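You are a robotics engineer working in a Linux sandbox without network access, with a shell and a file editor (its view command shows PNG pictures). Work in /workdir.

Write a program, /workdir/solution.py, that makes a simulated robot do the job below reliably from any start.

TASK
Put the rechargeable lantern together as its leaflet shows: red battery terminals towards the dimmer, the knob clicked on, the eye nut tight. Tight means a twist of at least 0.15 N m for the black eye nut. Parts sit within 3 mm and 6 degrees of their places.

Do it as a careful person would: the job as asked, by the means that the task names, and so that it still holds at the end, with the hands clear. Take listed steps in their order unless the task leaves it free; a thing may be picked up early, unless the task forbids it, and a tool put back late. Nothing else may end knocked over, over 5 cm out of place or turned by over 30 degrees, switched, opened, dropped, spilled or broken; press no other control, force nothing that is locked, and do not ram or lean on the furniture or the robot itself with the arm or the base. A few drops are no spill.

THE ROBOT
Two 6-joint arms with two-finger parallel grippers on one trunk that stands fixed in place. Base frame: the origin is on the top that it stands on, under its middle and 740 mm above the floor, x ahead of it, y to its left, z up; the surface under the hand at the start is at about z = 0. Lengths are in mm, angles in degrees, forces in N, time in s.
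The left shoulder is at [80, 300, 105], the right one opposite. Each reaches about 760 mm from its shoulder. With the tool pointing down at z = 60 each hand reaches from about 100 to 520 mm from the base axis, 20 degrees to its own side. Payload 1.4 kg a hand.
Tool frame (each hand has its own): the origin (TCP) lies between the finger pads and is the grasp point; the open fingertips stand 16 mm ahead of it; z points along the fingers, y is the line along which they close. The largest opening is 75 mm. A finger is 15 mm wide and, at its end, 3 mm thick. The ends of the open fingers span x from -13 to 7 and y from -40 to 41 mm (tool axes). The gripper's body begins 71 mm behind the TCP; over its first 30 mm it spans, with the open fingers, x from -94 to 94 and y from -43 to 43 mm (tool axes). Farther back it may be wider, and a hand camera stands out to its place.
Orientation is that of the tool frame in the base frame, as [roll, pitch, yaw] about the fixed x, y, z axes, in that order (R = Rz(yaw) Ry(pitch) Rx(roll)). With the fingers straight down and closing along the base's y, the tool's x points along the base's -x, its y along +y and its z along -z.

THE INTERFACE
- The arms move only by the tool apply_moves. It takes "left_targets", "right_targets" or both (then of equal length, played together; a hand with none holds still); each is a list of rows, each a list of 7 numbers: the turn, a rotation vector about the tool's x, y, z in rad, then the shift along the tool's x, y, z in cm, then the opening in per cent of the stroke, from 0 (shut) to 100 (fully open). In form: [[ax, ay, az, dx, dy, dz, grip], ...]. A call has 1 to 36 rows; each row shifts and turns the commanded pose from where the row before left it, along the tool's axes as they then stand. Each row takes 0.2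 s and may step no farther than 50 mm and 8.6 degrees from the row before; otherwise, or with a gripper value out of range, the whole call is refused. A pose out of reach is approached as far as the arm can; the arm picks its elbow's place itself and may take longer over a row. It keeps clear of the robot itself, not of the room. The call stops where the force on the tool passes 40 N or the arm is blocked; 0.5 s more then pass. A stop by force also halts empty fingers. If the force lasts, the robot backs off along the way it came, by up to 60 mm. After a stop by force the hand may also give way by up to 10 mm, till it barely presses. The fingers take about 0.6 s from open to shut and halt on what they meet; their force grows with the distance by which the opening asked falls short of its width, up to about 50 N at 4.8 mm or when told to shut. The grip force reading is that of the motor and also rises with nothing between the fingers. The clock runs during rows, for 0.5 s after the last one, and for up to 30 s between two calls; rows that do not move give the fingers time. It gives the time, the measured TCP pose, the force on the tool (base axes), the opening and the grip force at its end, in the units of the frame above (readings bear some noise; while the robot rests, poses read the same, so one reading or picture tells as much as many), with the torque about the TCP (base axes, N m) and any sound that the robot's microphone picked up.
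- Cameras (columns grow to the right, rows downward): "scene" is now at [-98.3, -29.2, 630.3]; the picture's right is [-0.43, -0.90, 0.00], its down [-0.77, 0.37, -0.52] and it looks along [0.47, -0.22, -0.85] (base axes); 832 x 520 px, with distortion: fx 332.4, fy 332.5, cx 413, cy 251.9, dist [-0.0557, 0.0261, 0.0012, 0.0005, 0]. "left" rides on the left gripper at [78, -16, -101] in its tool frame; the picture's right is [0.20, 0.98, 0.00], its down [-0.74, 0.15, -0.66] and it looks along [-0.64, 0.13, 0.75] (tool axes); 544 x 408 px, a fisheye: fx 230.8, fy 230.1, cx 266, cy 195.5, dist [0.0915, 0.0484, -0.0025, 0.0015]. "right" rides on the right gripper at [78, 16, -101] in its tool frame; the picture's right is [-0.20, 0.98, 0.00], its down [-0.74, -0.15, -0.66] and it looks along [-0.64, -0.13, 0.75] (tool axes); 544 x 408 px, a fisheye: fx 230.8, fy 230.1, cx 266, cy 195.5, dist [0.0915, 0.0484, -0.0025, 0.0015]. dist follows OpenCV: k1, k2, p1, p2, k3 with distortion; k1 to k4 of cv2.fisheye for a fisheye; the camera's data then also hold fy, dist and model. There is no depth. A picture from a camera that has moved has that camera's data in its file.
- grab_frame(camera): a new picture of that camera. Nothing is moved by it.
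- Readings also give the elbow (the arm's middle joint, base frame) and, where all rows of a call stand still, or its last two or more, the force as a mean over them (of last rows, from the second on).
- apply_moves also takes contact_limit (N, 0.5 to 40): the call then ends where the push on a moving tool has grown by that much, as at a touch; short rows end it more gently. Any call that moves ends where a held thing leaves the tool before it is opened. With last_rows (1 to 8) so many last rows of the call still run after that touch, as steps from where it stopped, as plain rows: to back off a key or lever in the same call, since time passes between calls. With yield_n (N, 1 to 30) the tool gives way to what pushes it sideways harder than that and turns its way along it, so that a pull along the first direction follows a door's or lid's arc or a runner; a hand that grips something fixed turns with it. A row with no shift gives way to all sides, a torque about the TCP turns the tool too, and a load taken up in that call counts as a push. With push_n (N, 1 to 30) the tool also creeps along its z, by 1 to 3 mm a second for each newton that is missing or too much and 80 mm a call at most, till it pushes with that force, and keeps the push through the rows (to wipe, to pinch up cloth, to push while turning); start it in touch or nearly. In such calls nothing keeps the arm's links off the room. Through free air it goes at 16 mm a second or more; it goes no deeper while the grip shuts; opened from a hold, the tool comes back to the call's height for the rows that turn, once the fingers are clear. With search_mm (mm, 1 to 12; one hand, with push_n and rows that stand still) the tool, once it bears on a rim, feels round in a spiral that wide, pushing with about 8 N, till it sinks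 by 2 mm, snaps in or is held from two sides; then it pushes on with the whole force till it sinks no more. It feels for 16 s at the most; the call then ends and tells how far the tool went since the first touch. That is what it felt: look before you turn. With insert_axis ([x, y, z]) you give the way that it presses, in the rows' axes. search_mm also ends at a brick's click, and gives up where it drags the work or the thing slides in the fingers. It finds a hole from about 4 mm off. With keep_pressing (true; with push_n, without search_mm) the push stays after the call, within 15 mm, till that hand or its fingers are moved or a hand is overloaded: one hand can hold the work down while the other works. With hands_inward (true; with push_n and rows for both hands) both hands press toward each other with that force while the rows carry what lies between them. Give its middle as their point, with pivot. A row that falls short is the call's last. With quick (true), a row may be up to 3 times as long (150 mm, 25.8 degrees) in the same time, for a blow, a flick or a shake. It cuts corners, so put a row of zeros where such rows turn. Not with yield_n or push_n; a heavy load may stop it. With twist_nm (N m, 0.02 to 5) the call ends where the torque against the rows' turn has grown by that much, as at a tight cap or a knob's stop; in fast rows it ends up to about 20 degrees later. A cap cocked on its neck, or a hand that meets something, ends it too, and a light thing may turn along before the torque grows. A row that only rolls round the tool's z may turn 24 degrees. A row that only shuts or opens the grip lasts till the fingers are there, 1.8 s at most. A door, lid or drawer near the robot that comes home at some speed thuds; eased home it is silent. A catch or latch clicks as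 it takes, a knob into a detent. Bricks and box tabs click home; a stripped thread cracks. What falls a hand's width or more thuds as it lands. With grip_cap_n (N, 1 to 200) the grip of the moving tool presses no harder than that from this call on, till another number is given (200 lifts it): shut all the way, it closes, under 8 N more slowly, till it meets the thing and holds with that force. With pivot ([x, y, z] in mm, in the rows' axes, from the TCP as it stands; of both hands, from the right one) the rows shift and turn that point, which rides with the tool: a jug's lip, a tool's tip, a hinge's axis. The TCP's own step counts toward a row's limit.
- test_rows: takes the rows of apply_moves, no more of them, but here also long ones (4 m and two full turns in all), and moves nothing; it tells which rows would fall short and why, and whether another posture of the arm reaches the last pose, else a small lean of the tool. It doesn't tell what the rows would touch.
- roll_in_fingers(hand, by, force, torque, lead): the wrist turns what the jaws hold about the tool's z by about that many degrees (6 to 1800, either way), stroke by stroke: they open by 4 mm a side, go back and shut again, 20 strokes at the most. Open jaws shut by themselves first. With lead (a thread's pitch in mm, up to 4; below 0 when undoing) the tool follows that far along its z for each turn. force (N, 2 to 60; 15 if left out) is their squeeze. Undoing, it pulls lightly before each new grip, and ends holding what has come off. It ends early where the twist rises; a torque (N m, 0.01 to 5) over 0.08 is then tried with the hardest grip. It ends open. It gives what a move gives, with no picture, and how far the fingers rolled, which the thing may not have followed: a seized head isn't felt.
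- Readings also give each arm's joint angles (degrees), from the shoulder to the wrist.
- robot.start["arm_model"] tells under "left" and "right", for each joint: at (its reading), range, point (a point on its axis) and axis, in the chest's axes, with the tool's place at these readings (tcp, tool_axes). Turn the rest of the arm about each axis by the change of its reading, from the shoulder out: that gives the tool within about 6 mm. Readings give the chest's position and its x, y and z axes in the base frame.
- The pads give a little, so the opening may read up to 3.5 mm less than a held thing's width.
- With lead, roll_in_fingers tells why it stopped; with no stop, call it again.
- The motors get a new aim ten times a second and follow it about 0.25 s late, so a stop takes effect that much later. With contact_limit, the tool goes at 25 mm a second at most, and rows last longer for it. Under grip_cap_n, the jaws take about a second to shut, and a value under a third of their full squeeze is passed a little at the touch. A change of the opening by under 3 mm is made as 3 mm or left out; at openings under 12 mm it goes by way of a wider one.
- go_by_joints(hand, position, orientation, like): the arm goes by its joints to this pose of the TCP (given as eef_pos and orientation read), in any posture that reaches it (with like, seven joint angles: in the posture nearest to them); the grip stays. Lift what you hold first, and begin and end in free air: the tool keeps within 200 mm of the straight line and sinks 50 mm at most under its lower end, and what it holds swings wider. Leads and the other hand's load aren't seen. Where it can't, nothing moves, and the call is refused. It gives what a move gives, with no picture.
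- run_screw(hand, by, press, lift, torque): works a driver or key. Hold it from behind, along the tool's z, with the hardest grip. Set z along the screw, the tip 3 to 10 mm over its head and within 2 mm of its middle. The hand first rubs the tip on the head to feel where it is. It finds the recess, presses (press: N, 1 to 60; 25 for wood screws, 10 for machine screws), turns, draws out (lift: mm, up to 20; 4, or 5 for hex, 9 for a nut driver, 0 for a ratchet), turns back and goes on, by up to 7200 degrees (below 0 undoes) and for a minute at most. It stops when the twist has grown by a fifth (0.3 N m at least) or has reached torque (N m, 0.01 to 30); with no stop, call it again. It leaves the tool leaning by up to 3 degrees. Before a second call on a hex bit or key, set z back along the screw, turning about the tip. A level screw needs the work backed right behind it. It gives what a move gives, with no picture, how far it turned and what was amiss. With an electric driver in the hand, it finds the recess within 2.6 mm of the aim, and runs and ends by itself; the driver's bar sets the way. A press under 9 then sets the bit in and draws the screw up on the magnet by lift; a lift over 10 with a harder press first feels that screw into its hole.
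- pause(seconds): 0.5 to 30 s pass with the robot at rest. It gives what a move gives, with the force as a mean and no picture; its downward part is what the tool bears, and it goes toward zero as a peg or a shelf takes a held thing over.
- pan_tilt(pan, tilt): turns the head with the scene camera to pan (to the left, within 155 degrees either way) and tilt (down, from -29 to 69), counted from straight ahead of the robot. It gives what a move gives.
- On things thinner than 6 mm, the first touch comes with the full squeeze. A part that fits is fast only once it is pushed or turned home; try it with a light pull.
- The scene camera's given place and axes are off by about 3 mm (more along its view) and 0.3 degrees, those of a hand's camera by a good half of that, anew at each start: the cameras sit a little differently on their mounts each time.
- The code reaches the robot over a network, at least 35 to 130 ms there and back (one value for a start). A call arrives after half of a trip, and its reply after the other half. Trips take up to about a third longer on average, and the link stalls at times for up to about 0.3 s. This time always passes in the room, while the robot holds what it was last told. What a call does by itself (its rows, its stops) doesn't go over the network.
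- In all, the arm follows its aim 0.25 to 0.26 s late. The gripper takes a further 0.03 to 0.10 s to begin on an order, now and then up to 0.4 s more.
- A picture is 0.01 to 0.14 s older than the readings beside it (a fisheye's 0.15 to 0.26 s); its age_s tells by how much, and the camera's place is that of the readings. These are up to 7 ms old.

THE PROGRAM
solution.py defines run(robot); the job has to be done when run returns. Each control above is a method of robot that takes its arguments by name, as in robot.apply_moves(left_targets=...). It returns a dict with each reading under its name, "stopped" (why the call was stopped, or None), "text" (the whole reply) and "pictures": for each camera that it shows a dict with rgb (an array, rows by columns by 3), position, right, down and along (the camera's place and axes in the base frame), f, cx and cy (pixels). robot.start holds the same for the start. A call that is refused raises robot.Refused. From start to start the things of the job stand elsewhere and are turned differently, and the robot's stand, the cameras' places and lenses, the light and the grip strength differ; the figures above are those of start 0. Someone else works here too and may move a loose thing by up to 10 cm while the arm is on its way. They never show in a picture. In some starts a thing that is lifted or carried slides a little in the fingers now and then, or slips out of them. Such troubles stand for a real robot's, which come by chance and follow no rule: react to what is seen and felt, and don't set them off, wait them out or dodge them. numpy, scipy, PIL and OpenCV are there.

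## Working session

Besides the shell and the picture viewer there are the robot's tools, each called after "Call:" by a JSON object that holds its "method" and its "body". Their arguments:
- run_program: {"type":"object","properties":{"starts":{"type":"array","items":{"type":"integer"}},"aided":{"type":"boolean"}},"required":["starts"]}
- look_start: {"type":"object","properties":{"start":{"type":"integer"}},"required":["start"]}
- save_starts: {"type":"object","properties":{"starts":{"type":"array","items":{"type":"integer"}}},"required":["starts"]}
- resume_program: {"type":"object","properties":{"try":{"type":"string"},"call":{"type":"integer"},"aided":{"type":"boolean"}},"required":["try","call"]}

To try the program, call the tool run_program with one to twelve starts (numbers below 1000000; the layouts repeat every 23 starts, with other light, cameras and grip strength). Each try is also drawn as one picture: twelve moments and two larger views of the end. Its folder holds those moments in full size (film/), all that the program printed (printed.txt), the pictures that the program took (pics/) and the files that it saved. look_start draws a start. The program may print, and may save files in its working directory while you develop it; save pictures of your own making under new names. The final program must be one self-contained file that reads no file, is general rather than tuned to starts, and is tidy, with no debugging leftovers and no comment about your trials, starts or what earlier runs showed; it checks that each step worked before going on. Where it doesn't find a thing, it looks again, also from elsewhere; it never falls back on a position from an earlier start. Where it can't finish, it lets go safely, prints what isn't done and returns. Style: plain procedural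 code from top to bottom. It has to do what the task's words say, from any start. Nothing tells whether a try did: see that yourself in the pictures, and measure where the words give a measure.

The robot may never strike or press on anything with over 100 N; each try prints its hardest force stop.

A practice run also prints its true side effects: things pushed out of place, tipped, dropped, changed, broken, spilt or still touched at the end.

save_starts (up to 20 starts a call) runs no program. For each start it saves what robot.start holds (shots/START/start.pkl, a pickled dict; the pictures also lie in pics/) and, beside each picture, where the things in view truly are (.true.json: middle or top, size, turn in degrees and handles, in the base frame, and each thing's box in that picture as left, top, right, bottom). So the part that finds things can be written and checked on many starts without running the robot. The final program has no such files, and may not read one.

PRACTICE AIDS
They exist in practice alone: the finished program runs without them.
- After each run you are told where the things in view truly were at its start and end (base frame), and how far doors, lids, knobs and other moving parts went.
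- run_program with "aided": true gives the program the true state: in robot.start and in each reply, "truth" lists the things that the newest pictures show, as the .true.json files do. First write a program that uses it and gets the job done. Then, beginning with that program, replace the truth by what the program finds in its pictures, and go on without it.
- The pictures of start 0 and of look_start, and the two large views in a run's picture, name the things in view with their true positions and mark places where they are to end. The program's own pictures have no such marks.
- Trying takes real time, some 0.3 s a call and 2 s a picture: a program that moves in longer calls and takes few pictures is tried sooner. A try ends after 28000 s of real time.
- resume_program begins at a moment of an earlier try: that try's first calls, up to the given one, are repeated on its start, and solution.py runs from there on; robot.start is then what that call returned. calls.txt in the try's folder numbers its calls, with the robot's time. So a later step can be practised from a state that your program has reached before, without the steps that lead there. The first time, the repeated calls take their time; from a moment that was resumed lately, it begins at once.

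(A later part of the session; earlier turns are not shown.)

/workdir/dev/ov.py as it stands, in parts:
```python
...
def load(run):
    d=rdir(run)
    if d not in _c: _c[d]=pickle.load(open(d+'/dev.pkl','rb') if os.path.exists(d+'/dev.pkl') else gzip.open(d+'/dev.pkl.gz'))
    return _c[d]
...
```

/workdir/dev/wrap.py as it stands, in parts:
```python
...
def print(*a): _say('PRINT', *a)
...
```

```bash
cd /workdir/dev; sed -n 1,174p src/20_shapes.py
```

```text
# ---------------------------------------------------------------- shapes of the parts and of the hand

# Each paint is a colour class and a brightness.  "blank" gives no edges, "eye" is the room that
# the nut's eye may take up, and "finger" is the robot's own.
PAINTS = {
    "table": ("table", 100), "red": ("red", 90), "dark red": ("red", 50),
    "blue": ("blue", 90), "dark blue": ("blue", 55), "yellow": ("yellow", 140), "ochre": ("yellow", 100),
    "white": ("white", 205), "grey": ("white", 130),
    "steel": ("steel", 120), "black": ("black", 25), "green": ("green", 70),
    "glass": ("glass", 120), "rim": ("glass", 150), "hole": ("hole", 20),
    "blank": ("blank", 0), "eye": ("blank", 0), "finger": ("finger", 50)}
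PAINT = {name: index for index, name in enumerate(PAINTS)}
COLOUR = np.array([colour for colour, _ in PAINTS.values()])
BRIGHTNESS = np.array([brightness for _, brightness in PAINTS.values()])
# What is shiny, pale or green has no sure colour against its background.
VAGUE = np.isin(list(PAINTS), ("steel", "glass", "rim", "white", "grey", "green", "hole", "dark blue"))

# Cross sections of a finger: z, then its span in x and in y from the pad.
FINGER = np.array([(-72, -94, 8, 3, 26), (-46, -46, 8, 2, 25), (-12, -18, 7.5, 0, 9), (16, -3, 7.5, 0, 3)])
# Its outline as the hand's camera sees it: x, y from the pad, z.
FINGER_OUTLINE = np.array([(7.1, 19.3, -41.8), (7.2, 7.1, -12.9), (7, 2.4, 14.3), (6.1, 0, 14.8), (-4.3, -.2, 14.2),
                           (-18.4, -.1, -1.8), (-41.3, 1.4, -27.7)])


def loft(rings, paints):
    """The quadrangles that join each ring of points to the next, and their paints."""
    rings = np.array(rings, float)
    ahead = np.roll(rings, -1, 1)
    faces = np.stack([rings[:-1], ahead[:-1], ahead[1:], rings[1:]], 2)
    return faces.reshape(-1, 4, 3), np.repeat([PAINT[paint] for paint in paints], rings.shape[1])


def lathe(start, *steps, at=(0, 0), sides=40):
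    """A turned shape, from (radius, z) along steps of (paint, radius, z)."""
    angle = np.arange(sides) * 2 * np.pi / sides
    circle = np.c_[np.cos(angle), np.sin(angle)]
    rings = [np.c_[circle * r + at, np.full(sides, z)] for r, z in [start] + [step[1:] for step in steps]]
    return loft(rings, [step[0] for step in steps])


def oblong(x0, x1, y0, y1, z):
    return [(x0, y0, z), (x1, y0, z), (x1, y1, z), (x0, y1, z)]


def block(x, y, half_x, half_y, start, *steps):
    """Like lathe for oblongs; the radius counts from their outline, and None closes the face."""
    rings = [oblong(x, x, y, y, z) if r is None else oblong(x - half_x - r, x + half_x + r, y - half_y - r, y + half_y + r, z)
             for r, z in [start] + [step[1:] for step in steps]]
    return loft(rings, [step[0] for step in steps])


def join(*pieces):
    return np.concatenate([piece[0] for piece in pieces]), np.concatenate([piece[1] for piece in pieces])


def posed(pose, piece):
    return moved(pose, piece[0].reshape(-1, 3)).reshape(-1, 4, 3), piece[1]


def with_seams(piece):
    """Adds the rows (face, side, face beyond that side) that edges are drawn from."""
    corners, open_sides, seams = np.round(piece[0] * 50).astype(int).tolist(), {}, []
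    for face, side in np.ndindex(len(corners), 4):
        a, b = tuple(corners[face][side]), tuple(corners[face][(side + 1) % 4])
        if a != b and (b, a) in open_sides:
            other, other_side = open_sides[b, a]
            seams += [(face, side, other), (other, other_side, face)]
        open_sides[a, b] = face, side
    return piece[0], piece[1], np.array(seams)


def spot(x, y, z, radius, paint):
    return lathe((0, z - .1), (paint, radius, z + .1), (paint, 0, z + .1), at=(x, y), sides=16)


def patch(x, y, z, half_x, half_y, paint):
    return block(x, y, half_x, half_y, (None, z - .1), (paint, 0, z + .1), (paint, None, z + .1))


def pocket(x, y, half_x, half_y):
    return block(x, y, half_x, half_y, (2.2, 4), ("dark red", 2.2, 14), ("red", 0, 14), ("dark red", 0, 4))


def hand_shape(gap):
    pieces = [block(-43, 0, 51, 43, (None, -92), ("finger", 0, -92), ("finger", 0, -62), ("finger", None, -62))]
    for side in (1, -1):
        rings = [oblong(x0 - 1.5, x1 + 1.5, *sorted(side * (gap / 2 + np.array([y0 - .6, y1 + 1]))), z)
                 for z, x0, x1, y0, y1 in FINGER]
        pieces.append(loft(rings + [[np.mean(rings[-1], 0)] * 4], ["finger"] * 4))
    return join(*pieces)


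def hand_balls(hand, gap):
    """Rows of (x, y, z, radius, radius that the robot keeps clear of itself) that fill the gripper and its camera."""
    balls = [(x, y, -76, 15, 23) for x in (-80, -56, -31, -6) for y in (-30, -10, 10, 30)]
    balls += [(-44, 0, z, 31, 31) for z in (-108, -140, -170)]
    balls += [(x, SIDE[hand] * (x + 44) * .135, -116, 11, 0) for x in (-4, 11, 26, 41, 56)]
    balls.append((84, SIDE[hand] * 17, -108, 21, 8))
    for z, count in ((14.5, 3), (6, 3), (-5, 3), (-18, 3), (-34, 3), (-52, 3), (-66, 4)):
        x0, x1, y0, y1 = (np.interp(z, FINGER[:, 0], column) for column in FINGER.T[1:])
        radius = (y1 - y0) / 2
        balls += [(x, side * (gap / 2 + y0 + radius), z, radius, radius)
                  for x in np.linspace(x0 + radius, x1 - radius, count) for side in (1, -1)]
    return np.array(balls, float)


ROD_TOP = 158.5
SHAPES = {
    "base": lathe((0, 0), ("dark red", 58, 0), ("dark red", 58, 23), ("dark red", 54.3, 23), ("dark red", 54.3, 27.5),
                  ("dark red", 52, 27.5), ("dark red", 52, 4), ("dark red", 6, 4), ("dark red", 6, 10), ("dark red", 2.9, 10),
                  ("steel", 2.9, ROD_TOP - 2), ("steel", 2, ROD_TOP), ("steel", 0, ROD_TOP)),
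    "battery": join(block(0, 0, 11, 25, (None, 0), ("dark blue", 0, 0), ("dark blue", 0, 34), ("blue", None, 34)),
                    patch(0, -17, 34.2, 8, 6, "red"), patch(0, 17, 34.2, 8, 6, "black")),
    "dimmer": join(block(0, 0, 15, 8, (None, 0), ("black", 0, 0), ("black", 0, 23.4), ("green", 0, 25), ("green", None, 25)),
                   lathe((6.9, 25), ("steel", 6.9, 34), ("steel", 3, 34), ("steel", 3, 54), ("steel", 0, 54), sides=20)),
    "deck": lathe((0, 0), ("dark red", 58, 0), ("dark red", 58, 23.3), ("red", 13.5, 23.3), ("dark red", 13.5, 35),
                  ("red", 3.8, 35), ("hole", 0, 35)),
    "knob": lathe((0, 0), ("hole", 3.2, 0), ("ochre", 8.4, 0), ("ochre", 8.4, 15), ("yellow", 0, 15), sides=24),
    "reflector": lathe((14.4, 0), ("blank", 22, 0), ("blank", 22, 7.5), ("steel", 14.4, 13), ("blank", 14.4, 0)),
    "column": lathe((0, 0), ("grey", 11.3, 0), ("grey", 11.5, 6), ("grey", 11.5, 58), ("grey", 11.3, 64),
                    ("white", 3.6, 64), ("blank", 0, 64), sides=28),
    "globe": lathe((22.6, 0), ("glass", 25, 0), ("glass", 25, 84), ("rim", 22.6, 84), ("glass", 22.6, 0)),
    "hood": lathe((0, 0), ("dark red", 22, 0), ("dark red", 22, 5), ("dark red", 40, 5), ("dark red", 40, 7.5),
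                  ("red", 14, 17), ("dark red", 14, 27), ("red", 3.6, 27), ("hole", 0, 27)),
    "nut": join(lathe((0, 0), ("black", 14, 0), ("black", 14, 15), ("black", 0, 15), sides=28),
                lathe((0, 15), ("eye", 9, 19), ("eye", 10, 26), ("eye", 0, 32), sides=8)),
    "leaflet": loft([[(0, 0, 0)] * 4, oblong(-210, 210, -96, 45, 0), oblong(-210, 210, 38, 45, 265), [(0, 42, 265)] * 4],
                    ["blank"] * 3)}
# What shows the turn of the base and the deck: more shape, and marks as (class, x, y, z) on them and what they carry.
DETAILS = {
    "base": join(pocket(0, -38, 16.25, 9.1), *[piece for x in (26, -26) for piece in (
        pocket(x, 3, 12.35, 26.3), patch(x, -11.4, 4.2, 4.45, .8, "white"), patch(x, -11.4, 4.25, .8, 4.45, "white"))]),
    "deck": spot(0, -38, 23.5, 4, "hole")}
MARKS = {"base": [("pale", 26, -11.4, 4), ("pale", -26, -11.4, 4)],
         "battery": [("blue", 0, 0, 34), ("black", 0, 17, 34)],
         "dimmer": [("green", 11, 0, 25), ("green", -11, 0, 25), ("pale", 0, 0, 52)],
         "deck": [("hole", 0, -38, 24), ("pale", 0, -51, 24)],
         "knob": [("yellow", 0, 0, 15)]}

# The room a kind takes up, as upright solids: (half x, half y, rounding, wall thickness, height).
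FULL = 1e4
BULK = {
    "base": [(0, 0, 58, 6, 29), (0, 0, 52, FULL, 14), (0, 0, 3, FULL, ROD_TOP)],
    "battery": [(11, 25, 0, FULL, 35)],
    "dimmer": [(15, 8, 0, FULL, 25), (0, 0, 7, FULL, 34), (0, 0, 3, FULL, 54)],
    "deck": [(0, 0, 58, FULL, 24), (0, 0, 27.6, 2, 27), (0, 0, 13.5, FULL, 35)],
    "knob": [(0, 0, 8.5, FULL, 15)],
    "reflector": [(0, 0, 22, FULL, 13)],
    "column": [(0, 0, 12, FULL, 64)],
    "globe": [(0, 0, 25, FULL, 84)],
    "hood": [(0, 0, 40, FULL, 9), (0, 0, 26, FULL, 14), (0, 0, 14, FULL, 27)],
    "nut": [(0, 0, 14, FULL, 15), (0, 0, 10, FULL, 31)]}
# The parts in the leaflet's order: kind, main colour and seat on the base.  The dimmer sits towards -y,
# and so does a battery's red terminal.
PARTS = {
    "base": ("base", "red", (0, 0, 0)),
    "first battery": ("battery", "blue", (26, 3, 4.5)),
    "second battery": ("battery", "blue", (-26, 3, 4.5)),
    "dimmer": ("dimmer", "dark", (0, -38, 4)),
    "deck": ("deck", "red", (0, 0, 24)),
    "knob": ("knob", "yellow", (0, -38, 48)),
    "reflector": ("reflector", "steel", (0, 0, 47)),
    "column": ("column", "white", (0, 0, 59)),
    "globe": ("globe", "glass", (0, 0, 47)),
    "hood": ("hood", "red", (0, 0, 125.5)),
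    "nut": ("nut", "black", (0, 0, 152.5))}
KIND = {name: part[0] for name, part in PARTS.items()}
BOXY = [name for name, kind in KIND.items() if kind in ("battery", "dimmer")]
MAIN_COLOUR = {name: part[1] for name, part in PARTS.items()}
SEAT = {name: shift(*part[2]) for name, part in PARTS.items()}
RADIUS = {name: np.hypot(*BULK[kind][0][:2]) + BULK[kind][0][2] for name, kind in KIND.items()}
HEIGHT = {name: max(solid[4] for solid in BULK[kind]) for name, kind in KIND.items()}
PLAIN = {kind: with_seams(shape) for kind, shape in SHAPES.items()}
DETAILED = {kind: with_seams(join(SHAPES[kind], detail)) for kind, detail in DETAILS.items()}
```

```bash
cd /workdir/dev; echo 159; python3 rel.py 27_159 156 215 right dimmer 2; echo; for s in 160 151 143 147 148; do echo $s; grep -E "pick\(|line_up\(|feel_in\(|press_home|TROUBLE" ../runs/027_start$s/log.txt | grep -E "dimmer|battery|press" | sed -E 's/  */ /g; s/ t=[0-9]*$//' | cut -c1-100 | grep -v line_up; done
```

```text
159
156 d [0.2 0.9] foot 18.0 yaw 0 tilt 1 base [292, -172] 27 hand [-2.5 -4.4 49.6] F [1 0 1]
158 d [1.1 0.4] foot 16.0 yaw 0 tilt 1 base [292, -172] 27 hand [-1.3 -5.1 48.2] F [1 0 3]
160 d [0.2 0.9] foot 16.0 yaw -1 tilt 1 base [292, -172] 27 hand [-2.4 -4.4 47.6] F [-1  0  2]
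162 d [ 0.6 -0.5] foot 16.0 yaw -1 tilt 1 base [292, -172] 27 hand [-1.8 -4.8 47.4] F [ 2 -3  5]
164 d [-3.9 -2.7] foot 15.0 yaw 0 tilt 1 base [292, -172] 27 hand [-6.1 -7.5 47.1] F [-3  2  0]
166 d [-3.9 -2.7] foot 15.0 yaw -1 tilt 1 base [292, -172] 27 hand [-5.9 -6.7 46.9] F [-1 -1 -1]
168 d [-3.9 -2.7] foot 14.0 yaw -2 tilt 1 base [292, -172] 27 hand [-6.6 -7.7 45.9] F [ 1  0 -1]
170 d [-2.4 -2.7] foot 14.0 yaw 0 tilt 1 base [293, -172] 28 hand [-5.3 -6.6 46. ] F [-2  1 -2]
172 d [ 0.3 -4.1] foot 10.0 yaw 0 tilt 1 base [293, -172] 28 hand [-1.6 -7.2 41.7] F [ 1 -3  9]
174 d [-2.8 -3.5] foot 11.0 yaw -2 tilt 1 base [293, -171] 28 hand [-4.3 -7.5 42.4] F [ 1 -7  7]
176 d [-2.1 -3.6] foot 12.0 yaw -2 tilt 1 base [292, -172] 27 hand [-4.4 -8.  43.7] F [-1  0 -2]
178 d [-0.8 -3.1] foot 10.0 yaw -3 tilt 1 base [292, -172] 27 hand [-2.4 -7.2 40.7] F [ 1 -2  9]
180 d [ 0.8 -3.2] foot 11.0 yaw 0 tilt 1 base [292, -171] 28 hand [-0.7 -7.3 42.3] F [ 1 -5  6]
182 d [ 0.1 -3.6] foot 11.0 yaw 0 tilt 1 base [291, -172] 27 hand [-2.  -7.8 43.2] F [ 2  0 -1]
184 d [ 0.1 -3.6] foot 10.0 yaw 0 tilt 1 base [292, -171] 27 hand [-1.2 -7.3 41.1] F [ 3 -6 11]
186 d [ 0.3 -4. ] foot 10.0 yaw -2 tilt 1 base [289, -170] 25 hand [-0.8 -8.2 40.7] F [-2 -3  8]
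188 d [ 0.6 -2.7] foot 10.0 yaw -1 tilt 1 base [291, -169] 27 hand [-1.  -6.3 40.7] F [ 1 -5  8]
190 d [-0.3 -2.2] foot 10.0 yaw 2 tilt 1 base [291, -169] 27 hand [-2.4 -8.5 41. ] F [3 1 9]
192 d [-0.8 -3.1] foot 10.0 yaw -3 tilt 1 base [291, -169] 27 hand [-2.2 -6.9 40.8] F [ 0 -2  8]
194 d [-1.2 -4. ] foot 10.0 yaw -2 tilt 1 base [290, -169] 27 hand [-2.7 -9.  40.7] F [ 1 -1  7]
196 d [-0.8 -3.1] foot 10.0 yaw 3 tilt 1 base [290, -169] 27 hand [-2.3 -7.4 41. ] F [ 0 -1  8]
198 d [-0.6 -3.6] foot 10.0 yaw -3 tilt 1 base [291, -168] 28 hand [-1.6 -7.2 40.6] F [ 1 -2  8]
200 d [-1.9 -4. ] foot 10.0 yaw -5 tilt 1 base [291, -168] 28 hand [-4.1 -9.7 40.4] F [2 0 8]
202 d [-1.5 -3.1] foot 10.0 yaw 1 tilt 1 base [291, -168] 28 hand [-3.4 -9.  41. ] F [1 0 8]
204 d [-2.4 -2.7] foot 10.0 yaw 0 tilt 1 base [291, -168] 28 hand [-3.6 -7.8 40.9] F [ 2 -2 10]
206 d [-1.9 -4. ] foot 10.0 yaw -6 tilt 1 base [291, -168] 28 hand [-3.8 -9.9 40.2] F [ 2 -1  9]
208 d [-0.6 -3.6] foot 10.0 yaw -1 tilt 2 base [291, -168] 28 hand [-1.6 -7.6 40.9] F [ 0 -2  8]
210 d [ 0.6 -2.7] foot 10.0 yaw 3 tilt 2 base [290, -170] 27 hand [-1.2 -8.7 41. ] F [0 2 8]
212 d [ 0.4 -2.2] foot 10.0 yaw -3 tilt 1 base [290, -170] 26 hand [-0.7 -8.4 40.5] F [ 1  0 10]
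214 d [-0.8 -3.1] foot 10.0 yaw -3 tilt 2 base [291, -169] 27 hand [-1.6 -7.  40.5] F [ 1 -3  9]

160
[ 47] pick(right,first battery,(<-1.1,0.0,37.6,-0>,(21,0,50,(0,180),-2)))
[ 73] pick(right,first battery,(<6.4,-0.0,37.0,-0>,(21,0,50,(0,180),-2)))
[ 97] feel_in(right,first battery,<362.3,-146.0,39.9,-140>,10,0.5,0.6)
[ 119] press_home(right,21) -> None z 38.4
[ 130] pick(right,second battery,(<0.0,13.7,33.3,-90>,(17,10,22,(90,270),-4)))
[ 137] pick(right,second battery,(<0.0,13.7,33.3,-90>,(17,10,22,(90,270),-4)))
[ 172] pick(right,second battery,(<0.0,13.7,33.3,-90>,(17,10,22,(90,270),-4)))
[ 197] feel_in(right,second battery,<412.2,-122.0,37.0,130>,10,0.5,0.6)
[ 206] press_home(right,21) -> None z 34.9
[ 235] pick(left,dimmer,(<-1.1,0.0,33.6,-0>,(17,0,16,(0,180),0)))
[ 267] pick(right,dimmer,(<-0.0,-4.9,34.1,-90>,(17,0,30,(90,270),0)))
[ 295] feel_in(right,dimmer,<354.0,-93.8,41.7,132>,10,0.5,1)
[ 355] feel_in(right,dimmer,<354.2,-93.5,41.7,132>,10,0.5,1)
[ 416] feel_in(right,dimmer,<354.0,-95.1,41.6,133>,10,0.5,1)
[ 467] TROUBLE in seat the dimmer does not go into its seat
[ 467] TROUBLE in mount the dimmer does not go into its seat
[ 467] TROUBLE in place_part the dimmer does not go into its seat
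[ 485] pick(right,dimmer,(<0.0,4.9,34.1,90>,(17,0,30,(90,270),0)))
[ 509] feel_in(right,dimmer,<352.3,-99.1,41.1,134>,10,0.5,1)
[ 518] press_home(right,13) -> None z 41.7
[ 625] press_home(right,21) -> None z 67.4
151
[ 37] pick(right,first battery,(<-0.0,-0.2,34.1,90>,(17,0,22,(90,270),0)))
[ 64] pick(right,first battery,(<3.7,-0.0,37.3,180>,(21,0,50,(0,180),-2)))
[ 84] feel_in(right,first battery,<328.6,-138.7,40.3,129>,10,0.5,0.6)
[ 143] feel_in(right,first battery,<328.4,-139.1,40.2,129>,10,0.5,0.6)
[ 201] feel_in(right,first battery,<327.8,-139.2,40.2,129>,10,0.5,0.6)
[ 253] TROUBLE in seat the first battery does not go into its seat
[ 253] TROUBLE in mount the first battery does not go into its seat
[ 253] TROUBLE in place_part the first battery does not go into its seat
[ 270] pick(right,first battery,(<-0.0,-2.0,33.0,90>,(17,0,22,(90,270),0)))
[ 294] pick(right,first battery,(<0.0,12.0,33.0,-90>,(17,10,22,(90,270),-4)))
[ 319] feel_in(right,first battery,<337.2,-127.4,38.4,-141>,10,0.5,0.6)
[ 332] press_home(right,21) -> None z 38.5
[ 343] pick(right,second battery,(<-0.0,-1.1,33.6,90>,(17,0,22,(90,270),0)))
[ 408] pick(left,second battery,(<-9.7,0.0,28.3,-0>,(21,0,50,(0,180),-2)))
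[ 446] pick(left,second battery,(<-5.7,0.0,37.6,180>,(21,0,50,(0,180),-2)))
[ 474] feel_in(left,second battery,<287.2,-90.5,43.1,129>,10,0.5,0.6)
[ 486] press_home(left,21) -> None z 41.0
[ 500] pick(right,dimmer,(<0.0,4.9,34.1,90>,(17,0,30,(90,270),0)))
[ 527] feel_in(right,dimmer,<275.9,-143.8,40.5,-142>,10,0.5,1)
[ 583] feel_in(right,dimmer,<277.2,-142.8,40.4,-142>,10,0.5,1)
[ 641] feel_in(right,dimmer,<279.0,-141.8,40.5,-142>,10,0.5,1)
[ 694] TROUBLE in seat the dimmer does not go into its seat
[ 694] TROUBLE in mount the dimmer does not go into its seat
[ 694] TROUBLE in place_part the dimmer does not go into its seat
[ 710] pick(right,dimmer,(<0.0,5.7,33.6,90>,(17,0,30,(90,270),0)))
[ 735] feel_in(right,dimmer,<282.7,-144.9,38.2,-140>,10,0.5,1)
[ 743] press_home(right,13) -> None z 37.2
[ 923] press_home(right,21) -> None z 65.2
143
[ 37] pick(right,first battery,(<0.0,12.0,33.0,-90>,(17,10,22,(90,270),-4)))
[ 63] feel_in(right,first battery,<331.7,-12.7,36.7,-33>,10,0.5,0.6)
[ 72] press_home(right,21) -> None z 35.3
[ 104] pick(left,second battery,(<1.5,-0.0,38.6,-0>,(21,0,50,(0,180),-2)))
[ 132] pick(right,second battery,(<-6.4,0.0,37.0,180>,(21,0,50,(0,180),-2)))
[ 154] feel_in(right,second battery,<310.0,-65.7,42.4,-122>,10,0.5,0.6)
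[ 163] press_home(right,21) -> None z 40.9
[ 187] pick(left,dimmer,(<-5.3,0.0,42.6,-0>,(26.5,0,13.5,None,-24)))
[ 211] feel_in(left,dimmer,<363.6,-61.3,45.5,-122>,10,0.5,1)
[ 227] press_home(left,13) -> None z 44.4
[ 244] TROUBLE in mount the dimmer does not sit right
[ 244] TROUBLE in place_part the dimmer does not sit right
[ 262] pick(right,dimmer,(<3.2,0.6,44.1,10>,(26.5,0,13.5,None,-24)))
[ 299] pick(right,dimmer,(<0.6,1.0,43.1,-120>,(26.5,0,13.5,None,-24)))
[ 325] feel_in(right,dimmer,<361.2,-67.1,48.2,118>,10,0.5,1)
[ 332] press_home(right,13) -> None z 46.9
[ 442] press_home(right,21) -> None z 63.9
[ 468] press_home(right,33) -> None z 76.2
147
[ 37] pick(right,first battery,(<5.7,-0.0,37.6,-0>,(21,0,50,(0,180),-2)))
[ 56] feel_in(right,first battery,<403.2,-156.2,41.4,-109>,10,0.5,0.6)
[ 66] press_home(right,21) -> None z 38.8
[ 77] pick(right,second battery,(<0.0,12.0,33.0,-90>,(17,10,22,(90,270),-4)))
[ 101] feel_in(right,second battery,<431.3,-106.6,35.4,162>,10,0.5,0.6)
[ 110] press_home(right,21) -> None z 33.1
[ 137] pick(left,dimmer,(<-1.1,0.0,33.6,-0>,(17,0,16,(0,180),0)))
[ 168] pick(right,dimmer,(<-0.0,-4.9,34.1,-90>,(17,0,30,(90,270),0)))
[ 183] pick(right,dimmer,(<-0.0,-4.9,34.1,-90>,(17,0,30,(90,270),0)))
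[ 211] feel_in(right,dimmer,<368.4,-116.9,36.6,163>,10,0.5,1)
[ 219] press_home(right,13) -> None z 35.6
[ 317] press_home(right,21) -> None z 64.7
148
[ 65] pick(right,first battery,(<0.0,12.0,33.0,-90>,(17,10,22,(90,270),-4)))
[ 89] feel_in(right,first battery,<339.5,-136.7,36.7,-70>,10,0.5,0.6)
[ 98] press_home(right,21) -> None z 35.3
[ 126] pick(left,second battery,(<-0.0,-12.0,33.0,90>,(17,-10,22,(90,270),-4)))
[ 155] pick(right,second battery,(<-6.4,0.0,37.0,180>,(21,0,50,(0,180),-2)))
[ 181] feel_in(right,second battery,<288.6,-168.8,42.2,-161>,10,0.5,0.6)
[ 193] press_home(right,21) -> None z 40.2
[ 236] pick(right,dimmer,(<-3.7,0.0,33.3,-0>,(17,0,16,(0,180),0)))
[ 257] feel_in(right,dimmer,<319.4,-204.0,38.0,-157>,10,0.5,1)
[ 265] press_home(right,13) -> None z 34.8
[ 467] press_home(right,21) -> None z 66.1
```

```bash
cd /workdir/dev; SKIP='zzz' W=150 ./lg 27_159 156 180 | sed -E 's/glide\(right,//; s/\{.free.: False\}//'; python3 - <<'EOF'
from ov import *
for n,k,kw,c in load('27_159')['calls']:
    if 156<=n<=172 and k=='apply_moves':
        r=np.array(kw['right_targets']); print(n,len(r),(r[:,3:6].sum(0)*10).round(1),np.degrees(r[:,:3].sum(0)).round(1),c['right_joint angles'],c['right_ft_force'])
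print(c['text'][-600:])
EOF
```

```text
[ 156] settle(right,<310.8,-210.7,53.6,-63>,2,[17, 0, 30]) err [-0.51 0.64 1.18] [-0.28 0.09 -0.07]
[ 157] check_hold(right,dimmer) -> right q0.78 s1 d[-0.01 0.24 0.25 -0.11 0.11 -0.16] held [16.63 0.16 29.17] mid [ 308.91 -207.22 48.8 ] yaw -153 til
[ 157] refine(right,base) -> True q0.91 s2 <291.8,-174.0,-0.0,27>
[ 161] settle(right,<310.7,-210.4,51.4,-63>,0.8,[17, 0, 30]) err [0.71 0.42 1.05] [ 0.24 -0.16 -0.13]
[ 161] -> <310.7,-210.4,37.4,-63> 
[ 161] push_in(right,dimmer,<310.7,-210.4,37.4,-63>)
[ 161] feel_in(right,dimmer,<310.7,-210.4,37.4,-63>,10,0.5,1)
[ 162] <310.7,-210.4,51.4,-63>,4) err [0.52 0.2 0.8 ] [ 0.21 -0.1 -0.04]
[ 162] sink(right,<310.7,-210.4,37.4,-63>,14){'slack': 5} -> True h 14.8
[ 163] <310.7,-210.4,41.4,-63>,4) err [-0.15 3.65 9.08] [ 0.84 -1.36 0.04]
[ 164] <311.2,-212.1,54.5,-62>,6) err [-2.64 -1.61 -2.71] [-0.59 -0.09 0.65]
[ 165] <311.2,-212.1,44.5,-62>,4) err [-2.45 3.6 5.56] [ 0.38 -1.65 0.44]
[ 166] <311.3,-211.9,54.3,-64>,6) err [-2.95 -1.92 -3.01] [-0.88 0.11 0.11]
[ 167] <311.3,-211.9,44.3,-64>,4) err [-2.58 4.15 6.05] [ 0.23 -1.74 -0.01]
[ 168] <312.2,-213.3,54.3,-64>,6) err [-3.98 -0.95 -3.92] [-0.61 -0.12 0.7 ]
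[ 169] <312.2,-213.3,44.3,-64>,4) err [-2.3 2.1 4.69] [ 0.2 -1.15 0.44]
[ 170] <313.5,-211.8,54.2,-61>,6) err [-2.61 -2. -3.62] [-0.43 0.1 0.51]
[ 171] <313.5,-211.8,44.2,-61>,4) err [ 0.32 -0.99 2.43] [0.28 0.2 0.14]
[ 172] <313.5,-211.8,40.2,-61>,4) err [ 0.38 -0.38 5.77] [0.38 0.02 0.13]
[ 173] <310.7,-211.5,54.1,-63>,6) err [-0.68 -1.73 -3.94] [-0.41 0.2 0.07]
[ 174] <310.7,-211.5,44.1,-63>,4) err [ 1.21 -1.48 3.02] [ 0.17 0.42 -0.04]
[ 175] <310.7,-211.5,40.1,-63>,4) err [-0.12 -0.9 6.16] [0.09 0.09 0.09]
[ 176] <312.1,-211.8,53.5,-65>,6) err [-2.03 -1.97 -4.98] [-0.79 0.02 0.26]
[ 177] <312.1,-211.8,43.5,-65>,4) err [-0.63 -1.49 2.44] [-0.19 0.11 0.21]
[ 178] <312.1,-211.8,39.5,-65>,4) err [-0.51 -1.39 5.77] [-0.17 0.09 0.25]
[ 179] <311.5,-208.8,53.0,-61>,6) err [-0.2 -3.75 -4.88] [-0.36 0.46 0.61]
[ 180] <311.5,-208.8,43.0,-61>,4) err [ 2.35 -2.43 3.85] [0.19 0.48 0.23]
156 6 [16.6 -1.8 23.2] [ 0.3 -0.7  0.1] [9.3, 9.9, 0.0, 111.6, 73.4, 59.9, -112.3] [0.5, 0.4, 0.6]
158 2 [4.7 1.4 1.4] [-0.3  0.9  0.6] [9.1, 9.9, 0.0, 111.9, 72.9, 59.8, -112.2] [1.1, 1.0, 2.9]
159 2 [1.1 1.  1.2] [-0.3  0.1  0.1] [9.0, 9.9, 0.0, 112.2, 72.6, 59.1, -112.1] [0.4, -0.8, 2.3]
160 2 [ 0.7 -1.4 -4.1] [-0.2  0.8 -0.5] [9.0, 9.9, 0.0, 112.1, 72.8, 59.5, -112.2] [-0.7, -0.8, 2.0]
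161 2 [ 0.3 -3.2  1.1] [ 0.1  0.6 -0.9] [9.2, 10.0, 0.0, 112.0, 72.8, 59.8, -112.4] [-3.1, -1.7, 2.5]
162 2 [0.6 5.4 4.4] [-0.9 -0.2  1. ] [9.2, 10.0, 0.0, 112.1, 72.7, 59.9, -112.3] [3.7, -1.8, 5.4]
163 6 [ 5.2 -0.5  8.4] [ 0. -0.  0.] [8.9, 10.0, 0.0, 112.7, 72.0, 58.5, -112.2] [3.9, -4.1, 9.9]
164 3 [ -4.5  -0.1 -16.9] [-0.2 -0.  -0.8] [8.6, 10.6, 0.0, 111.6, 74.3, 60.5, -113.6] [-3.4, 0.1, -0.3]
165 4 [-0.2 -1.7 14.4] [ 0.3 -1.5 -0.5] [8.8, 10.7, 0.0, 112.2, 73.2, 58.6, -113.6] [2.3, -2.9, 6.0]
166 3 [ -3.1  -2.5 -16.3] [1.9 2.2 1.1] [8.8, 10.0, 0.0, 112.2, 73.3, 60.4, -112.2] [-0.4, -0.8, -0.8]
167 4 [ 2.8  2.8 16.5] [-0.8 -2.2  0.9] [8.8, 10.0, 0.0, 112.8, 72.2, 58.2, -112.0] [0.0, -1.7, 6.4]
168 3 [ -0.7   0.6 -18.8] [0.6 1.8 0. ] [8.4, 9.9, 0.0, 112.5, 73.0, 60.1, -111.7] [0.3, 0.6, -1.3]
169 4 [ 3.8 -0.6 16.4] [-0.2 -1.9  0.1] [8.2, 10.0, 0.0, 113.0, 72.0, 58.8, -111.8] [0.1, -2.3, 6.0]
170 4 [ -5.3  -1.5 -11.4] [-2.6  1.6 -3. ] [9.0, 11.3, 0.0, 111.0, 74.5, 60.8, -114.7] [-2.2, 0.3, -2.0]
171 4 [ 2.2 -1.3 13. ] [ 0.6 -1.6  0. ] [8.9, 11.5, 0.0, 111.5, 72.9, 60.6, -114.7] [0.9, -2.6, 5.6]
172 4 [ 2.1 -0.2  3.3] [ 0. -0. -0.] [8.8, 11.5, 0.0, 111.7, 72.6, 60.4, -114.7] [2.2, -2.7, 8.6]
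1.8
left_grasp_force: 0.0
left_joint angles: [-100.2, 9.5, 0.0, 70.2, 77.9, 89.5, -0.1]
left_elbow: [48.8, 363.0, 364.8]
right_eef_pos: [-2.2, -619.8, 225.6]
right_orientation: [-177.5, 17.6, 80.8]
right_ft_force: [0.5, 2.2, -2.8]
right_torque: [-0.04, -0.01, 0.03]
right_finger_gap: 37.4
right_grasp_force: 0.0
right_joint angles: [-99.8, 9.7, 0.0, 70.1, 82.6, 92.3, -0.5]
right_elbow: [49.0, -364.0, 365.1]
right joints allow a turn about the tool's z of: [120.0, -120.0]
chest position: [0.2, 0.0, 105.0]
chest axes: [[1.0, 0.0, 0.0], [0.0, 1.0, 0.0], [0.0, 0.0, 1.0]]
head pan, tilt: [50.1, 55.9]
```

```bash
cd /workdir/dev; echo 160; grep -h "tilt -\?[0-9]*/" ../runs/027_start160/log.txt | sed -n 1,12p | cut -c1-140;  python3 rel.py 27_160 291 325 right dimmer 2; echo 151;  grep -h "tilt -\?[0-9]*/" ../runs/027_start151/log.txt | sed -n 1,12p | cut -c1-140; python3 rel.py 27_151 523 560 right dimmer 2; echo;  python3 rel.py 27_151 80 120 right first_battery 2
```

```text
160
[  47]  -> (right,(<-1.1,0.0,37.6,-0>,(21,0,50,(0,180),-2)),<160.0,0.0,0.0,-130>) tilt -5/0
[  73]  -> (right,(<6.4,-0.0,37.0,-0>,(21,0,50,(0,180),-2)),None) tilt -50/0
[ 130]  -> (right,(<0.0,13.7,33.3,-90>,(17,10,22,(90,270),-4)),None) tilt 10/0
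[ 137]  -> (right,(<0.0,13.7,33.3,-90>,(17,10,22,(90,270),-4)),None) tilt 10/0
[ 172]  -> (right,(<0.0,13.7,33.3,-90>,(17,10,22,(90,270),-4)),None) tilt 10/0
[ 235]  -> (left,(<-1.1,0.0,33.6,-0>,(17,0,16,(0,180),0)),<180.0,0.0,0.0,0>) tilt -5/0
[ 267]  -> (right,(<-0.0,-4.9,34.1,-90>,(17,0,30,(90,270),0)),None) tilt -40/0
[ 485]  -> (right,(<0.0,4.9,34.1,90>,(17,0,30,(90,270),0)),None) tilt -40/0
[ 533]  -> (right,(<1.2,-6.6,40.4,100>,(25,0,27,None,0)),None) tilt 30/0
[ 588]  -> (right,(<0.2,-1.1,20.1,100>,(3.5,0,16.8,None,0)),None) tilt -5/0
[ 636]  -> (right,(<-1.6,1.8,18.3,130>,(0.6,0,44,None,0)),<380.0,-400.0,0.0,0>) tilt -25/0
[ 667]  -> (right,(<-4.1,-3.4,16.7,40>,(0.6,0,44,None,0)),None) tilt 20/0
293 d [ 0.7 -2.4] foot 17.0 yaw -179 tilt 3 base [379, -126] -139 hand [ -6.  -17.4  60.7] F [ 0 -3  4]
295 d [-1.4 -3.2] foot 18.0 yaw -180 tilt 3 base [380, -127] -139 hand [ -7.9 -16.8  61.6] F [ 3 -2  2]
297 d [-0.2 -0.3] foot 16.0 yaw -179 tilt 2 base [380, -126] -139 hand [ -6.7 -16.8  58.4] F [ 0 -4  9]
299 d [ 0.7 -2.4] foot 17.0 yaw -178 tilt 2 base [380, -126] -139 hand [ -5.9 -18.2  59.8] F [ 1 -2  8]
301 d [-0.8 -1. ] foot 16.0 yaw -180 tilt 2 base [380, -126] -139 hand [ -6.7 -17.5  59. ] F [-1 -2  8]
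303 d [-0.1 -1.7] foot 17.0 yaw -180 tilt 2 base [380, -126] -139 hand [ -6.7 -17.9  59.3] F [-2 -3  8]
305 d [ 1.3 -0.9] foot 17.0 yaw -176 tilt 2 base [380, -126] -140 hand [ -5.1 -17.9  59.3] F [-1 -2  8]
307 d [-0.1 -1.7] foot 16.0 yaw -179 tilt 2 base [380, -126] -139 hand [ -6.6 -18.8  58.8] F [-1 -1  8]
309 d [-1.  1.] foot 17.0 yaw -180 tilt 1 base [380, -125] -140 hand [ -6.7 -15.3  59.1] F [ 0 -3  7]
311 d [ 0.6 -1.7] foot 16.0 yaw -177 tilt 2 base [380, -125] -140 hand [ -5.7 -18.8  59.4] F [ 0 -2  8]
313 d [-0.1 -1.1] foot 17.0 yaw -177 tilt 2 base [380, -125] -140 hand [ -5.9 -17.7  59.8] F [-1 -2  9]
315 d [-2.6  2.3] foot 16.0 yaw 179 tilt 1 base [380, -125] -140 hand [ -8.8 -14.7  58.7] F [-2 -2  7]
317 d [ 0.6 -1.7] foot 16.0 yaw -178 tilt 2 base [380, -125] -140 hand [ -5.4 -19.   59. ] F [ 0 -2  7]
319 d [2.6 0.6] foot 18.0 yaw -175 tilt 1 base [381, -125] -140 hand [ -3.7 -14.8  60.5] F [ 0 -2  7]
321 d [-1.4 -2.6] foot 17.0 yaw 179 tilt 2 base [380, -125] -140 hand [ -7.6 -19.5  59.6] F [-1 -1  8]
323 d [-0.  -2.5] foot 17.0 yaw -180 tilt 2 base [380, -125] -140 hand [ -6.  -19.1  59.7] F [-1 -2  8]
325 d [0.9 3.3] foot 18.0 yaw -175 tilt 1 base [380, -125] -140 hand [ -5.3 -12.9  60.8] F [ 2 -2  6]
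151
[  37]  -> (right,(<-0.0,-0.2,34.1,90>,(17,0,22,(90,270),0)),<360.0,-460.0,0.0,10>) tilt -10/0
[  64]  -> (right,(<3.7,-0.0,37.3,180>,(21,0,50,(0,180),-2)),None) tilt 10/0
[ 270]  -> (right,(<-0.0,-2.0,33.0,90>,(17,0,22,(90,270),0)),<340.0,-480.0,0.0,170>) tilt -0/0
[ 294]  -> (right,(<0.0,12.0,33.0,-90>,(17,10,22,(90,270),-4)),None) tilt -0/0
[ 343]  -> (right,(<-0.0,-1.1,33.6,90>,(17,0,22,(90,270),0)),<320.0,-500.0,0.0,10>) tilt -5/0
[ 371]  -> (left,(<-9.7,0.0,28.3,-0>,(21,0,50,(0,180),-2)),<-3.4,638.8,2.3,20>) tilt -33/1 > 48/0 lean 93 > 12
[ 405]  -> (left,(<-9.7,0.0,28.3,-0>,(21,0,50,(0,180),-2)),<-3.4,638.8,2.3,20>) tilt -31/1 > 48/0 lean 91 > 12
[ 446]  -> (left,(<-5.7,0.0,37.6,180>,(21,0,50,(0,180),-2)),None) tilt -45/0
[ 497]  -> (right,(<0.0,4.9,34.1,90>,(17,0,30,(90,270),0)),None) tilt -40/0
[ 710]  -> (right,(<0.0,5.7,33.6,90>,(17,0,30,(90,270),0)),None) tilt -45/0
[ 758]  -> (right,(<3.5,-2.9,41.2,140>,(25,0,27,None,0)),None) tilt 15/0
[ 860]  -> (left,(<-1.1,-0.4,20.1,20>,(3.5,0,16.8,None,0)),<180.0,0.0,0.0,0>) tilt -5/0
525 d [1.  1.1] foot 15.0 yaw 0 tilt 2 base [308, -117] -51 hand [-8.2  5.4 62.3] F [ 0 -3 -1]
527 d [-0.1 -1.8] foot 14.0 yaw 0 tilt 2 base [308, -117] -51 hand [-8.1  2.6 61.6] F [-1  2  0]
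529 d [2.  5.5] foot 15.0 yaw 0 tilt 0 base [310, -115] -51 hand [-7.9  9.3 61.9] F [ 0 -3  6]
531 d [1.  1.1] foot 14.0 yaw 1 tilt 1 base [308, -117] -51 hand [-7.5  5.4 60.7] F [ 0 -2  2]
533 d [-0.5  2.4] foot 14.0 yaw -1 tilt 1 base [309, -117] -51 hand [-9.6  5.8 61.2] F [ 1 -1  2]
535 d [-0.5  2.4] foot 14.0 yaw -1 tilt 1 base [309, -117] -51 hand [-9.7  6.2 61. ] F [ 0 -4  3]
537 d [2.3 2.7] foot 14.0 yaw 2 tilt 1 base [309, -116] -51 hand [-6.1  6.3 61.1] F [ 0 -3  3]
539 d [0.1 3.2] foot 14.0 yaw 0 tilt 0 base [310, -116] -51 hand [-9.3  6.4 61. ] F [ 1 -3  4]
541 d [0.4 0.4] foot 14.0 yaw -2 tilt 1 base [309, -117] -51 hand [-7.8  4.5 60.6] F [ 0 -2  3]
543 d [2.1 4.1] foot 15.0 yaw 2 tilt 0 base [310, -116] -51 hand [-6.2  7.8 61.9] F [-1 -3  4]
545 d [-0.2 -0.4] foot 13.0 yaw 1 tilt 1 base [309, -117] -51 hand [-9.7  3.3 59.5] F [ 1 -3  4]
547 d [2.4 1.3] foot 13.0 yaw -3 tilt 0 base [309, -116] -51 hand [-7.4  5.2 59.9] F [ 1 -3  1]
549 d [1.  1.1] foot 14.0 yaw 0 tilt 1 base [309, -116] -51 hand [-8.4  5.3 60.7] F [ 0 -2  3]
551 d [ 2.  -0.9] foot 13.0 yaw 3 tilt 1 base [309, -116] -51 hand [-6.3  3.  59.6] F [0 0 3]
553 d [1.7 1.9] foot 14.0 yaw -2 tilt 0 base [310, -116] -51 hand [-7.6  5.1 60.2] F [ 1 -3  3]
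555 d [-1.6 -0.6] foot 13.0 yaw -2 tilt 0 base [310, -116] -51 hand [-9.7  3.5 59.5] F [-2 -3  4]
557 d [ 2.7 -1.5] foot 13.0 yaw 4 tilt 1 base [309, -116] -51 hand [-5.5  2.4 59.3] F [ 0 -1  3]
559 d [1.4 4.7] foot 15.0 yaw -1 tilt 1 base [310, -116] -51 hand [-8.5  8.  61.6] F [ 0 -2  4]

82 d [ 0.8 -0.7] foot 15.5 yaw -1 tilt 1 base [308, -117] -50 hand [-2.7  2.1 53.6] F [1 0 0]
84 d [ 0. -0.] foot 14.5 yaw 0 tilt 1 base [308, -117] -50 hand [-1.7  1.3 52.4] F [-2  0  1]
86 d [ 0.8 -0.7] foot 8.5 yaw -1 tilt 0 base [308, -117] -50 hand [-2.7  2.5 45.5] F [ 1 -1  4]
88 d [-0.6 -0.8] foot 10.5 yaw 0 tilt 0 base [308, -117] -50 hand [-4.1  1.7 48.8] F [-1 -2 -2]
90 d [-0.6 -0.8] foot 9.5 yaw -1 tilt 0 base [308, -117] -50 hand [-2.   0.5 47.7] F [1 3 0]
92 d [0.6 0.8] foot 10.5 yaw -1 tilt 0 base [308, -117] -50 hand [-1.8  2.8 48.4] F [ 1 -1 -1]
94 d [-2.  -0.9] foot 9.5 yaw 0 tilt 0 base [308, -117] -50 hand [-5.1  1.  47.7] F [ 0 -1 -3]
96 d [ 0.9 -2.1] foot 9.5 yaw 0 tilt 1 base [308, -117] -50 hand [-0.  -0.4 47.6] F [-1  1 -3]
98 d [ 0.9 -2.1] foot 9.5 yaw -2 tilt 1 base [308, -117] -50 hand [-2.2  0.4 47.9] F [ 0  0 -3]
100 d [ 0.2 -2.8] foot 9.5 yaw 0 tilt 1 base [308, -117] -50 hand [-3.3 -0.8 48.1] F [ 0 -1 -4]
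102 d [-0.4 -3.6] foot 8.5 yaw 0 tilt 1 base [308, -117] -50 hand [-3.1 -0.8 46.5] F [-1 -2 -2]
104 d [-0.1  1.4] foot 9.5 yaw -2 tilt 0 base [308, -117] -50 hand [-3.4  4.3 47.2] F [1 2 0]
106 d [ 0.8 -0.7] foot 10.5 yaw 0 tilt 0 base [308, -117] -50 hand [-1.3  0.5 48.8] F [ 0 -2 -2]
108 d [0.6 0.8] foot 9.5 yaw 1 tilt 0 base [308, -117] -50 hand [-2.8  2.3 47.2] F [ 0 -3 -1]
110 d [-2.6 -3.1] foot 9.5 yaw -1 tilt 0 base [308, -117] -50 hand [-4.2 -1.6 47.7] F [1 3 0]
112 d [ 1.7 -2.7] foot 10.5 yaw -1 tilt 1 base [308, -117] -50 hand [-0.1 -0.8 47.8] F [-2 -2 -1]
114 d [-0.6 -0.8] foot 9.5 yaw 1 tilt 1 base [308, -117] -50 hand [-4.1  1.  46.6] F [ 0 -3 -2]
116 d [-0.5 -2.2] foot 9.5 yaw -1 tilt 0 base [308, -117] -50 hand [-1.8 -0.8 48.2] F [1 2 0]
118 d [1.4 0.1] foot 10.5 yaw -2 tilt 1 base [308, -117] -50 hand [-0.2  1.3 47.9] F [-2 -3 -2]
120 d [-0.6 -0.8] foot 9.5 yaw 1 tilt 0 base [308, -117] -50 hand [-3.8  1.  47.1] F [-1 -3 -2]
```

```bash
cd /workdir/dev; SKIP='zzz' W=170 ./lg 27_151 78 100 | sed -E 's/glide\(right,//; s/\{.free.: False\}//' | grep -v sight; python3 rel.py 27_151 84 100 right first_battery 1
```

```text
[ 78] check_hold(right,first battery) -> right q0.95 s0 d[-0.04 -0.01 0.15 -0.01 0.06 0.04] held [-2.33 0.15 35.8 ] mid [ 375.3 -136.92 69.01] yaw -50 tilt 0.6 TRUE [376.
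[ 78] look(right,base)
[ 79] -> True 
[ 81] travel(right,[19, 12, 102, 69, 81, 70],45) miss [-0.24 -0.2 0.28 -0.13 0.34 0.09]
[ 81] -> 0.0 
[ 81] line_up(right,first battery,0.0)
[ 82] settle(right,<328.6,-138.8,56.2,129>,2,[-2, 0, 36]) err [ 0.07 0.07 -0.42] [ 0.12 -0.25 -0.05]
[ 83] check_hold(right,first battery) -> right q0.93 s1 d[ 0.04 -0.11 -0.07 -0.15 -0.08 -0.21] held [-2.44 0.09 35.86] mid [ 326.29 -135.83 37.37] yaw -51 tilt 0.5 TRUE [
[ 83] refine(right,base) -> True q0.90 s2 <307.4,-117.6,0.0,-51>
[ 84] settle(right,<328.6,-138.7,54.3,129>,0.8,[-2, 0, 36]) err [-0.09 -0.31 0.11] [ 0.34 -0.01 0.04]
[ 84] -> <328.6,-138.7,40.3,129> 
[ 84] push_in(right,first battery,<328.6,-138.7,40.3,129>)
[ 84] feel_in(right,first battery,<328.6,-138.7,40.3,129>,10,0.5,0.6)
[ 85] <328.6,-138.7,54.3,129>,4) err [-1.56 -0.63 -2.8 ] [0.24 0.55 0.19]
[ 85] sink(right,<328.6,-138.7,40.3,129>,14){'slack': 5} -> True h 11.2
[ 86] <328.6,-138.7,44.3,129>,4) err [ 1. -0.01 3.16] [-0.26 -0.06 0.25]
[ 87] <328.6,-138.7,40.3,129>,4) err [ 0.76 -0.17 6.14] [-0.12 -0.11 0.14]
[ 88] <328.3,-138.1,50.4,130>,6) err [-0.39 -0.21 -0.16] [-0.01 0.27 0.28]
[ 89] <328.3,-138.1,40.4,130>,4) err [1.17 0.24 6.44] [-0.31 0.13 0.1 ]
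[ 90] <327.4,-139.4,50.6,129>,6) err [-0.08 0.16 -1.47] [ 0.04 0.08 -0.2 ]
[ 91] <327.4,-139.4,40.6,129>,4) err [0.92 0.52 6.04] [-0.2 -0.02 -0.06]
[ 92] <328.7,-139.0,50.7,129>,6) err [ 0.86 0.4 -0.88] [-0.2 -0.12 0.18]
[ 93] <328.7,-139.0,40.7,129>,4) err [2.2 2.21 6.59] [-0.8 0.26 0.16]
[ 94] <326.5,-139.1,50.8,130>,6) err [-0.2 1.14 -1.49] [-0.2 0.36 0.46]
[ 95] <326.5,-139.1,40.8,130>,4) err [1.24 1.8 6.79] [-0.52 0.23 0.22]
[ 96] <327.3,-141.3,50.9,129>,6) err [ 0.49 0.18 -1.65] [ 0.02 0.34 -0.11]
[ 97] <327.3,-141.3,40.9,129>,4) err [1.41 0.59 6.99] [-0.26 0.22 -0.13]
[ 98] <327.8,-139.0,51.1,128>,6) err [ 0.14 -1.43 -1.24] [0.35 0.23 0.03]
[ 99] <327.8,-139.0,41.1,128>,4) err [ 1.31 -0.32 6.31] [-0.02 0.21 -0.1 ]
[ 100] <326.0,-139.7,51.3,130>,6) err [ 0.34 -0.61 -1.45] [0.18 0.34 0.72]
84 d [ 0. -0.] foot 14.5 yaw 0 tilt 1 base [308, -117] -50 hand [-1.7  1.3 52.4] F [-2  0  1]
85 d [-0.5 -2.2] foot 11.5 yaw 0 tilt 1 base [308, -117] -50 hand [-2.2  0.1 49.7] F [1 2 0]
86 d [ 0.8 -0.7] foot 8.5 yaw -1 tilt 0 base [308, -117] -50 hand [-2.7  2.5 45.5] F [ 1 -1  4]
87 d [ 0.8 -0.7] foot 8.5 yaw -1 tilt 0 base [308, -117] -50 hand [-2.6  2.5 45. ] F [1 3 9]
88 d [-0.6 -0.8] foot 10.5 yaw 0 tilt 0 base [308, -117] -50 hand [-4.1  1.7 48.8] F [-1 -2 -2]
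89 d [0.6 0.8] foot 8.5 yaw 0 tilt 0 base [308, -117] -50 hand [-2.8  3.1 45.4] F [0 1 7]
90 d [-0.6 -0.8] foot 9.5 yaw -1 tilt 0 base [308, -117] -50 hand [-2.   0.5 47.7] F [1 3 0]
91 d [-0.6 -0.8] foot 8.5 yaw -1 tilt 0 base [308, -117] -50 hand [-1.9  1.6 45.2] F [0 2 7]
92 d [0.6 0.8] foot 10.5 yaw -1 tilt 0 base [308, -117] -50 hand [-1.8  2.8 48.4] F [ 1 -1 -1]
93 d [-0.2  2.8] foot 9.5 yaw -1 tilt 1 base [308, -117] -50 hand [-1.7  4.8 46. ] F [0 2 8]
94 d [-2.  -0.9] foot 9.5 yaw 0 tilt 0 base [308, -117] -50 hand [-5.1  1.  47.7] F [ 0 -1 -3]
95 d [-1.4 -0.1] foot 9.5 yaw 0 tilt 0 base [308, -117] -50 hand [-4.9  2.3 46.1] F [1 2 8]
96 d [ 0.9 -2.1] foot 9.5 yaw 0 tilt 1 base [308, -117] -50 hand [-0.  -0.4 47.6] F [-1  1 -3]
97 d [ 1.5 -1.3] foot 8.5 yaw 0 tilt 0 base [308, -117] -50 hand [-1.4  0.8 45.9] F [1 2 8]
98 d [ 0.9 -2.1] foot 9.5 yaw -2 tilt 1 base [308, -117] -50 hand [-2.2  0.4 47.9] F [ 0  0 -3]
99 d [ 0.8 -0.7] foot 8.5 yaw -1 tilt 1 base [308, -117] -50 hand [-2.4  2.  45.5] F [0 1 6]
100 d [ 0.2 -2.8] foot 9.5 yaw 0 tilt 1 base [308, -117] -50 hand [-3.3 -0.8 48.1] F [ 0 -1 -4]
```

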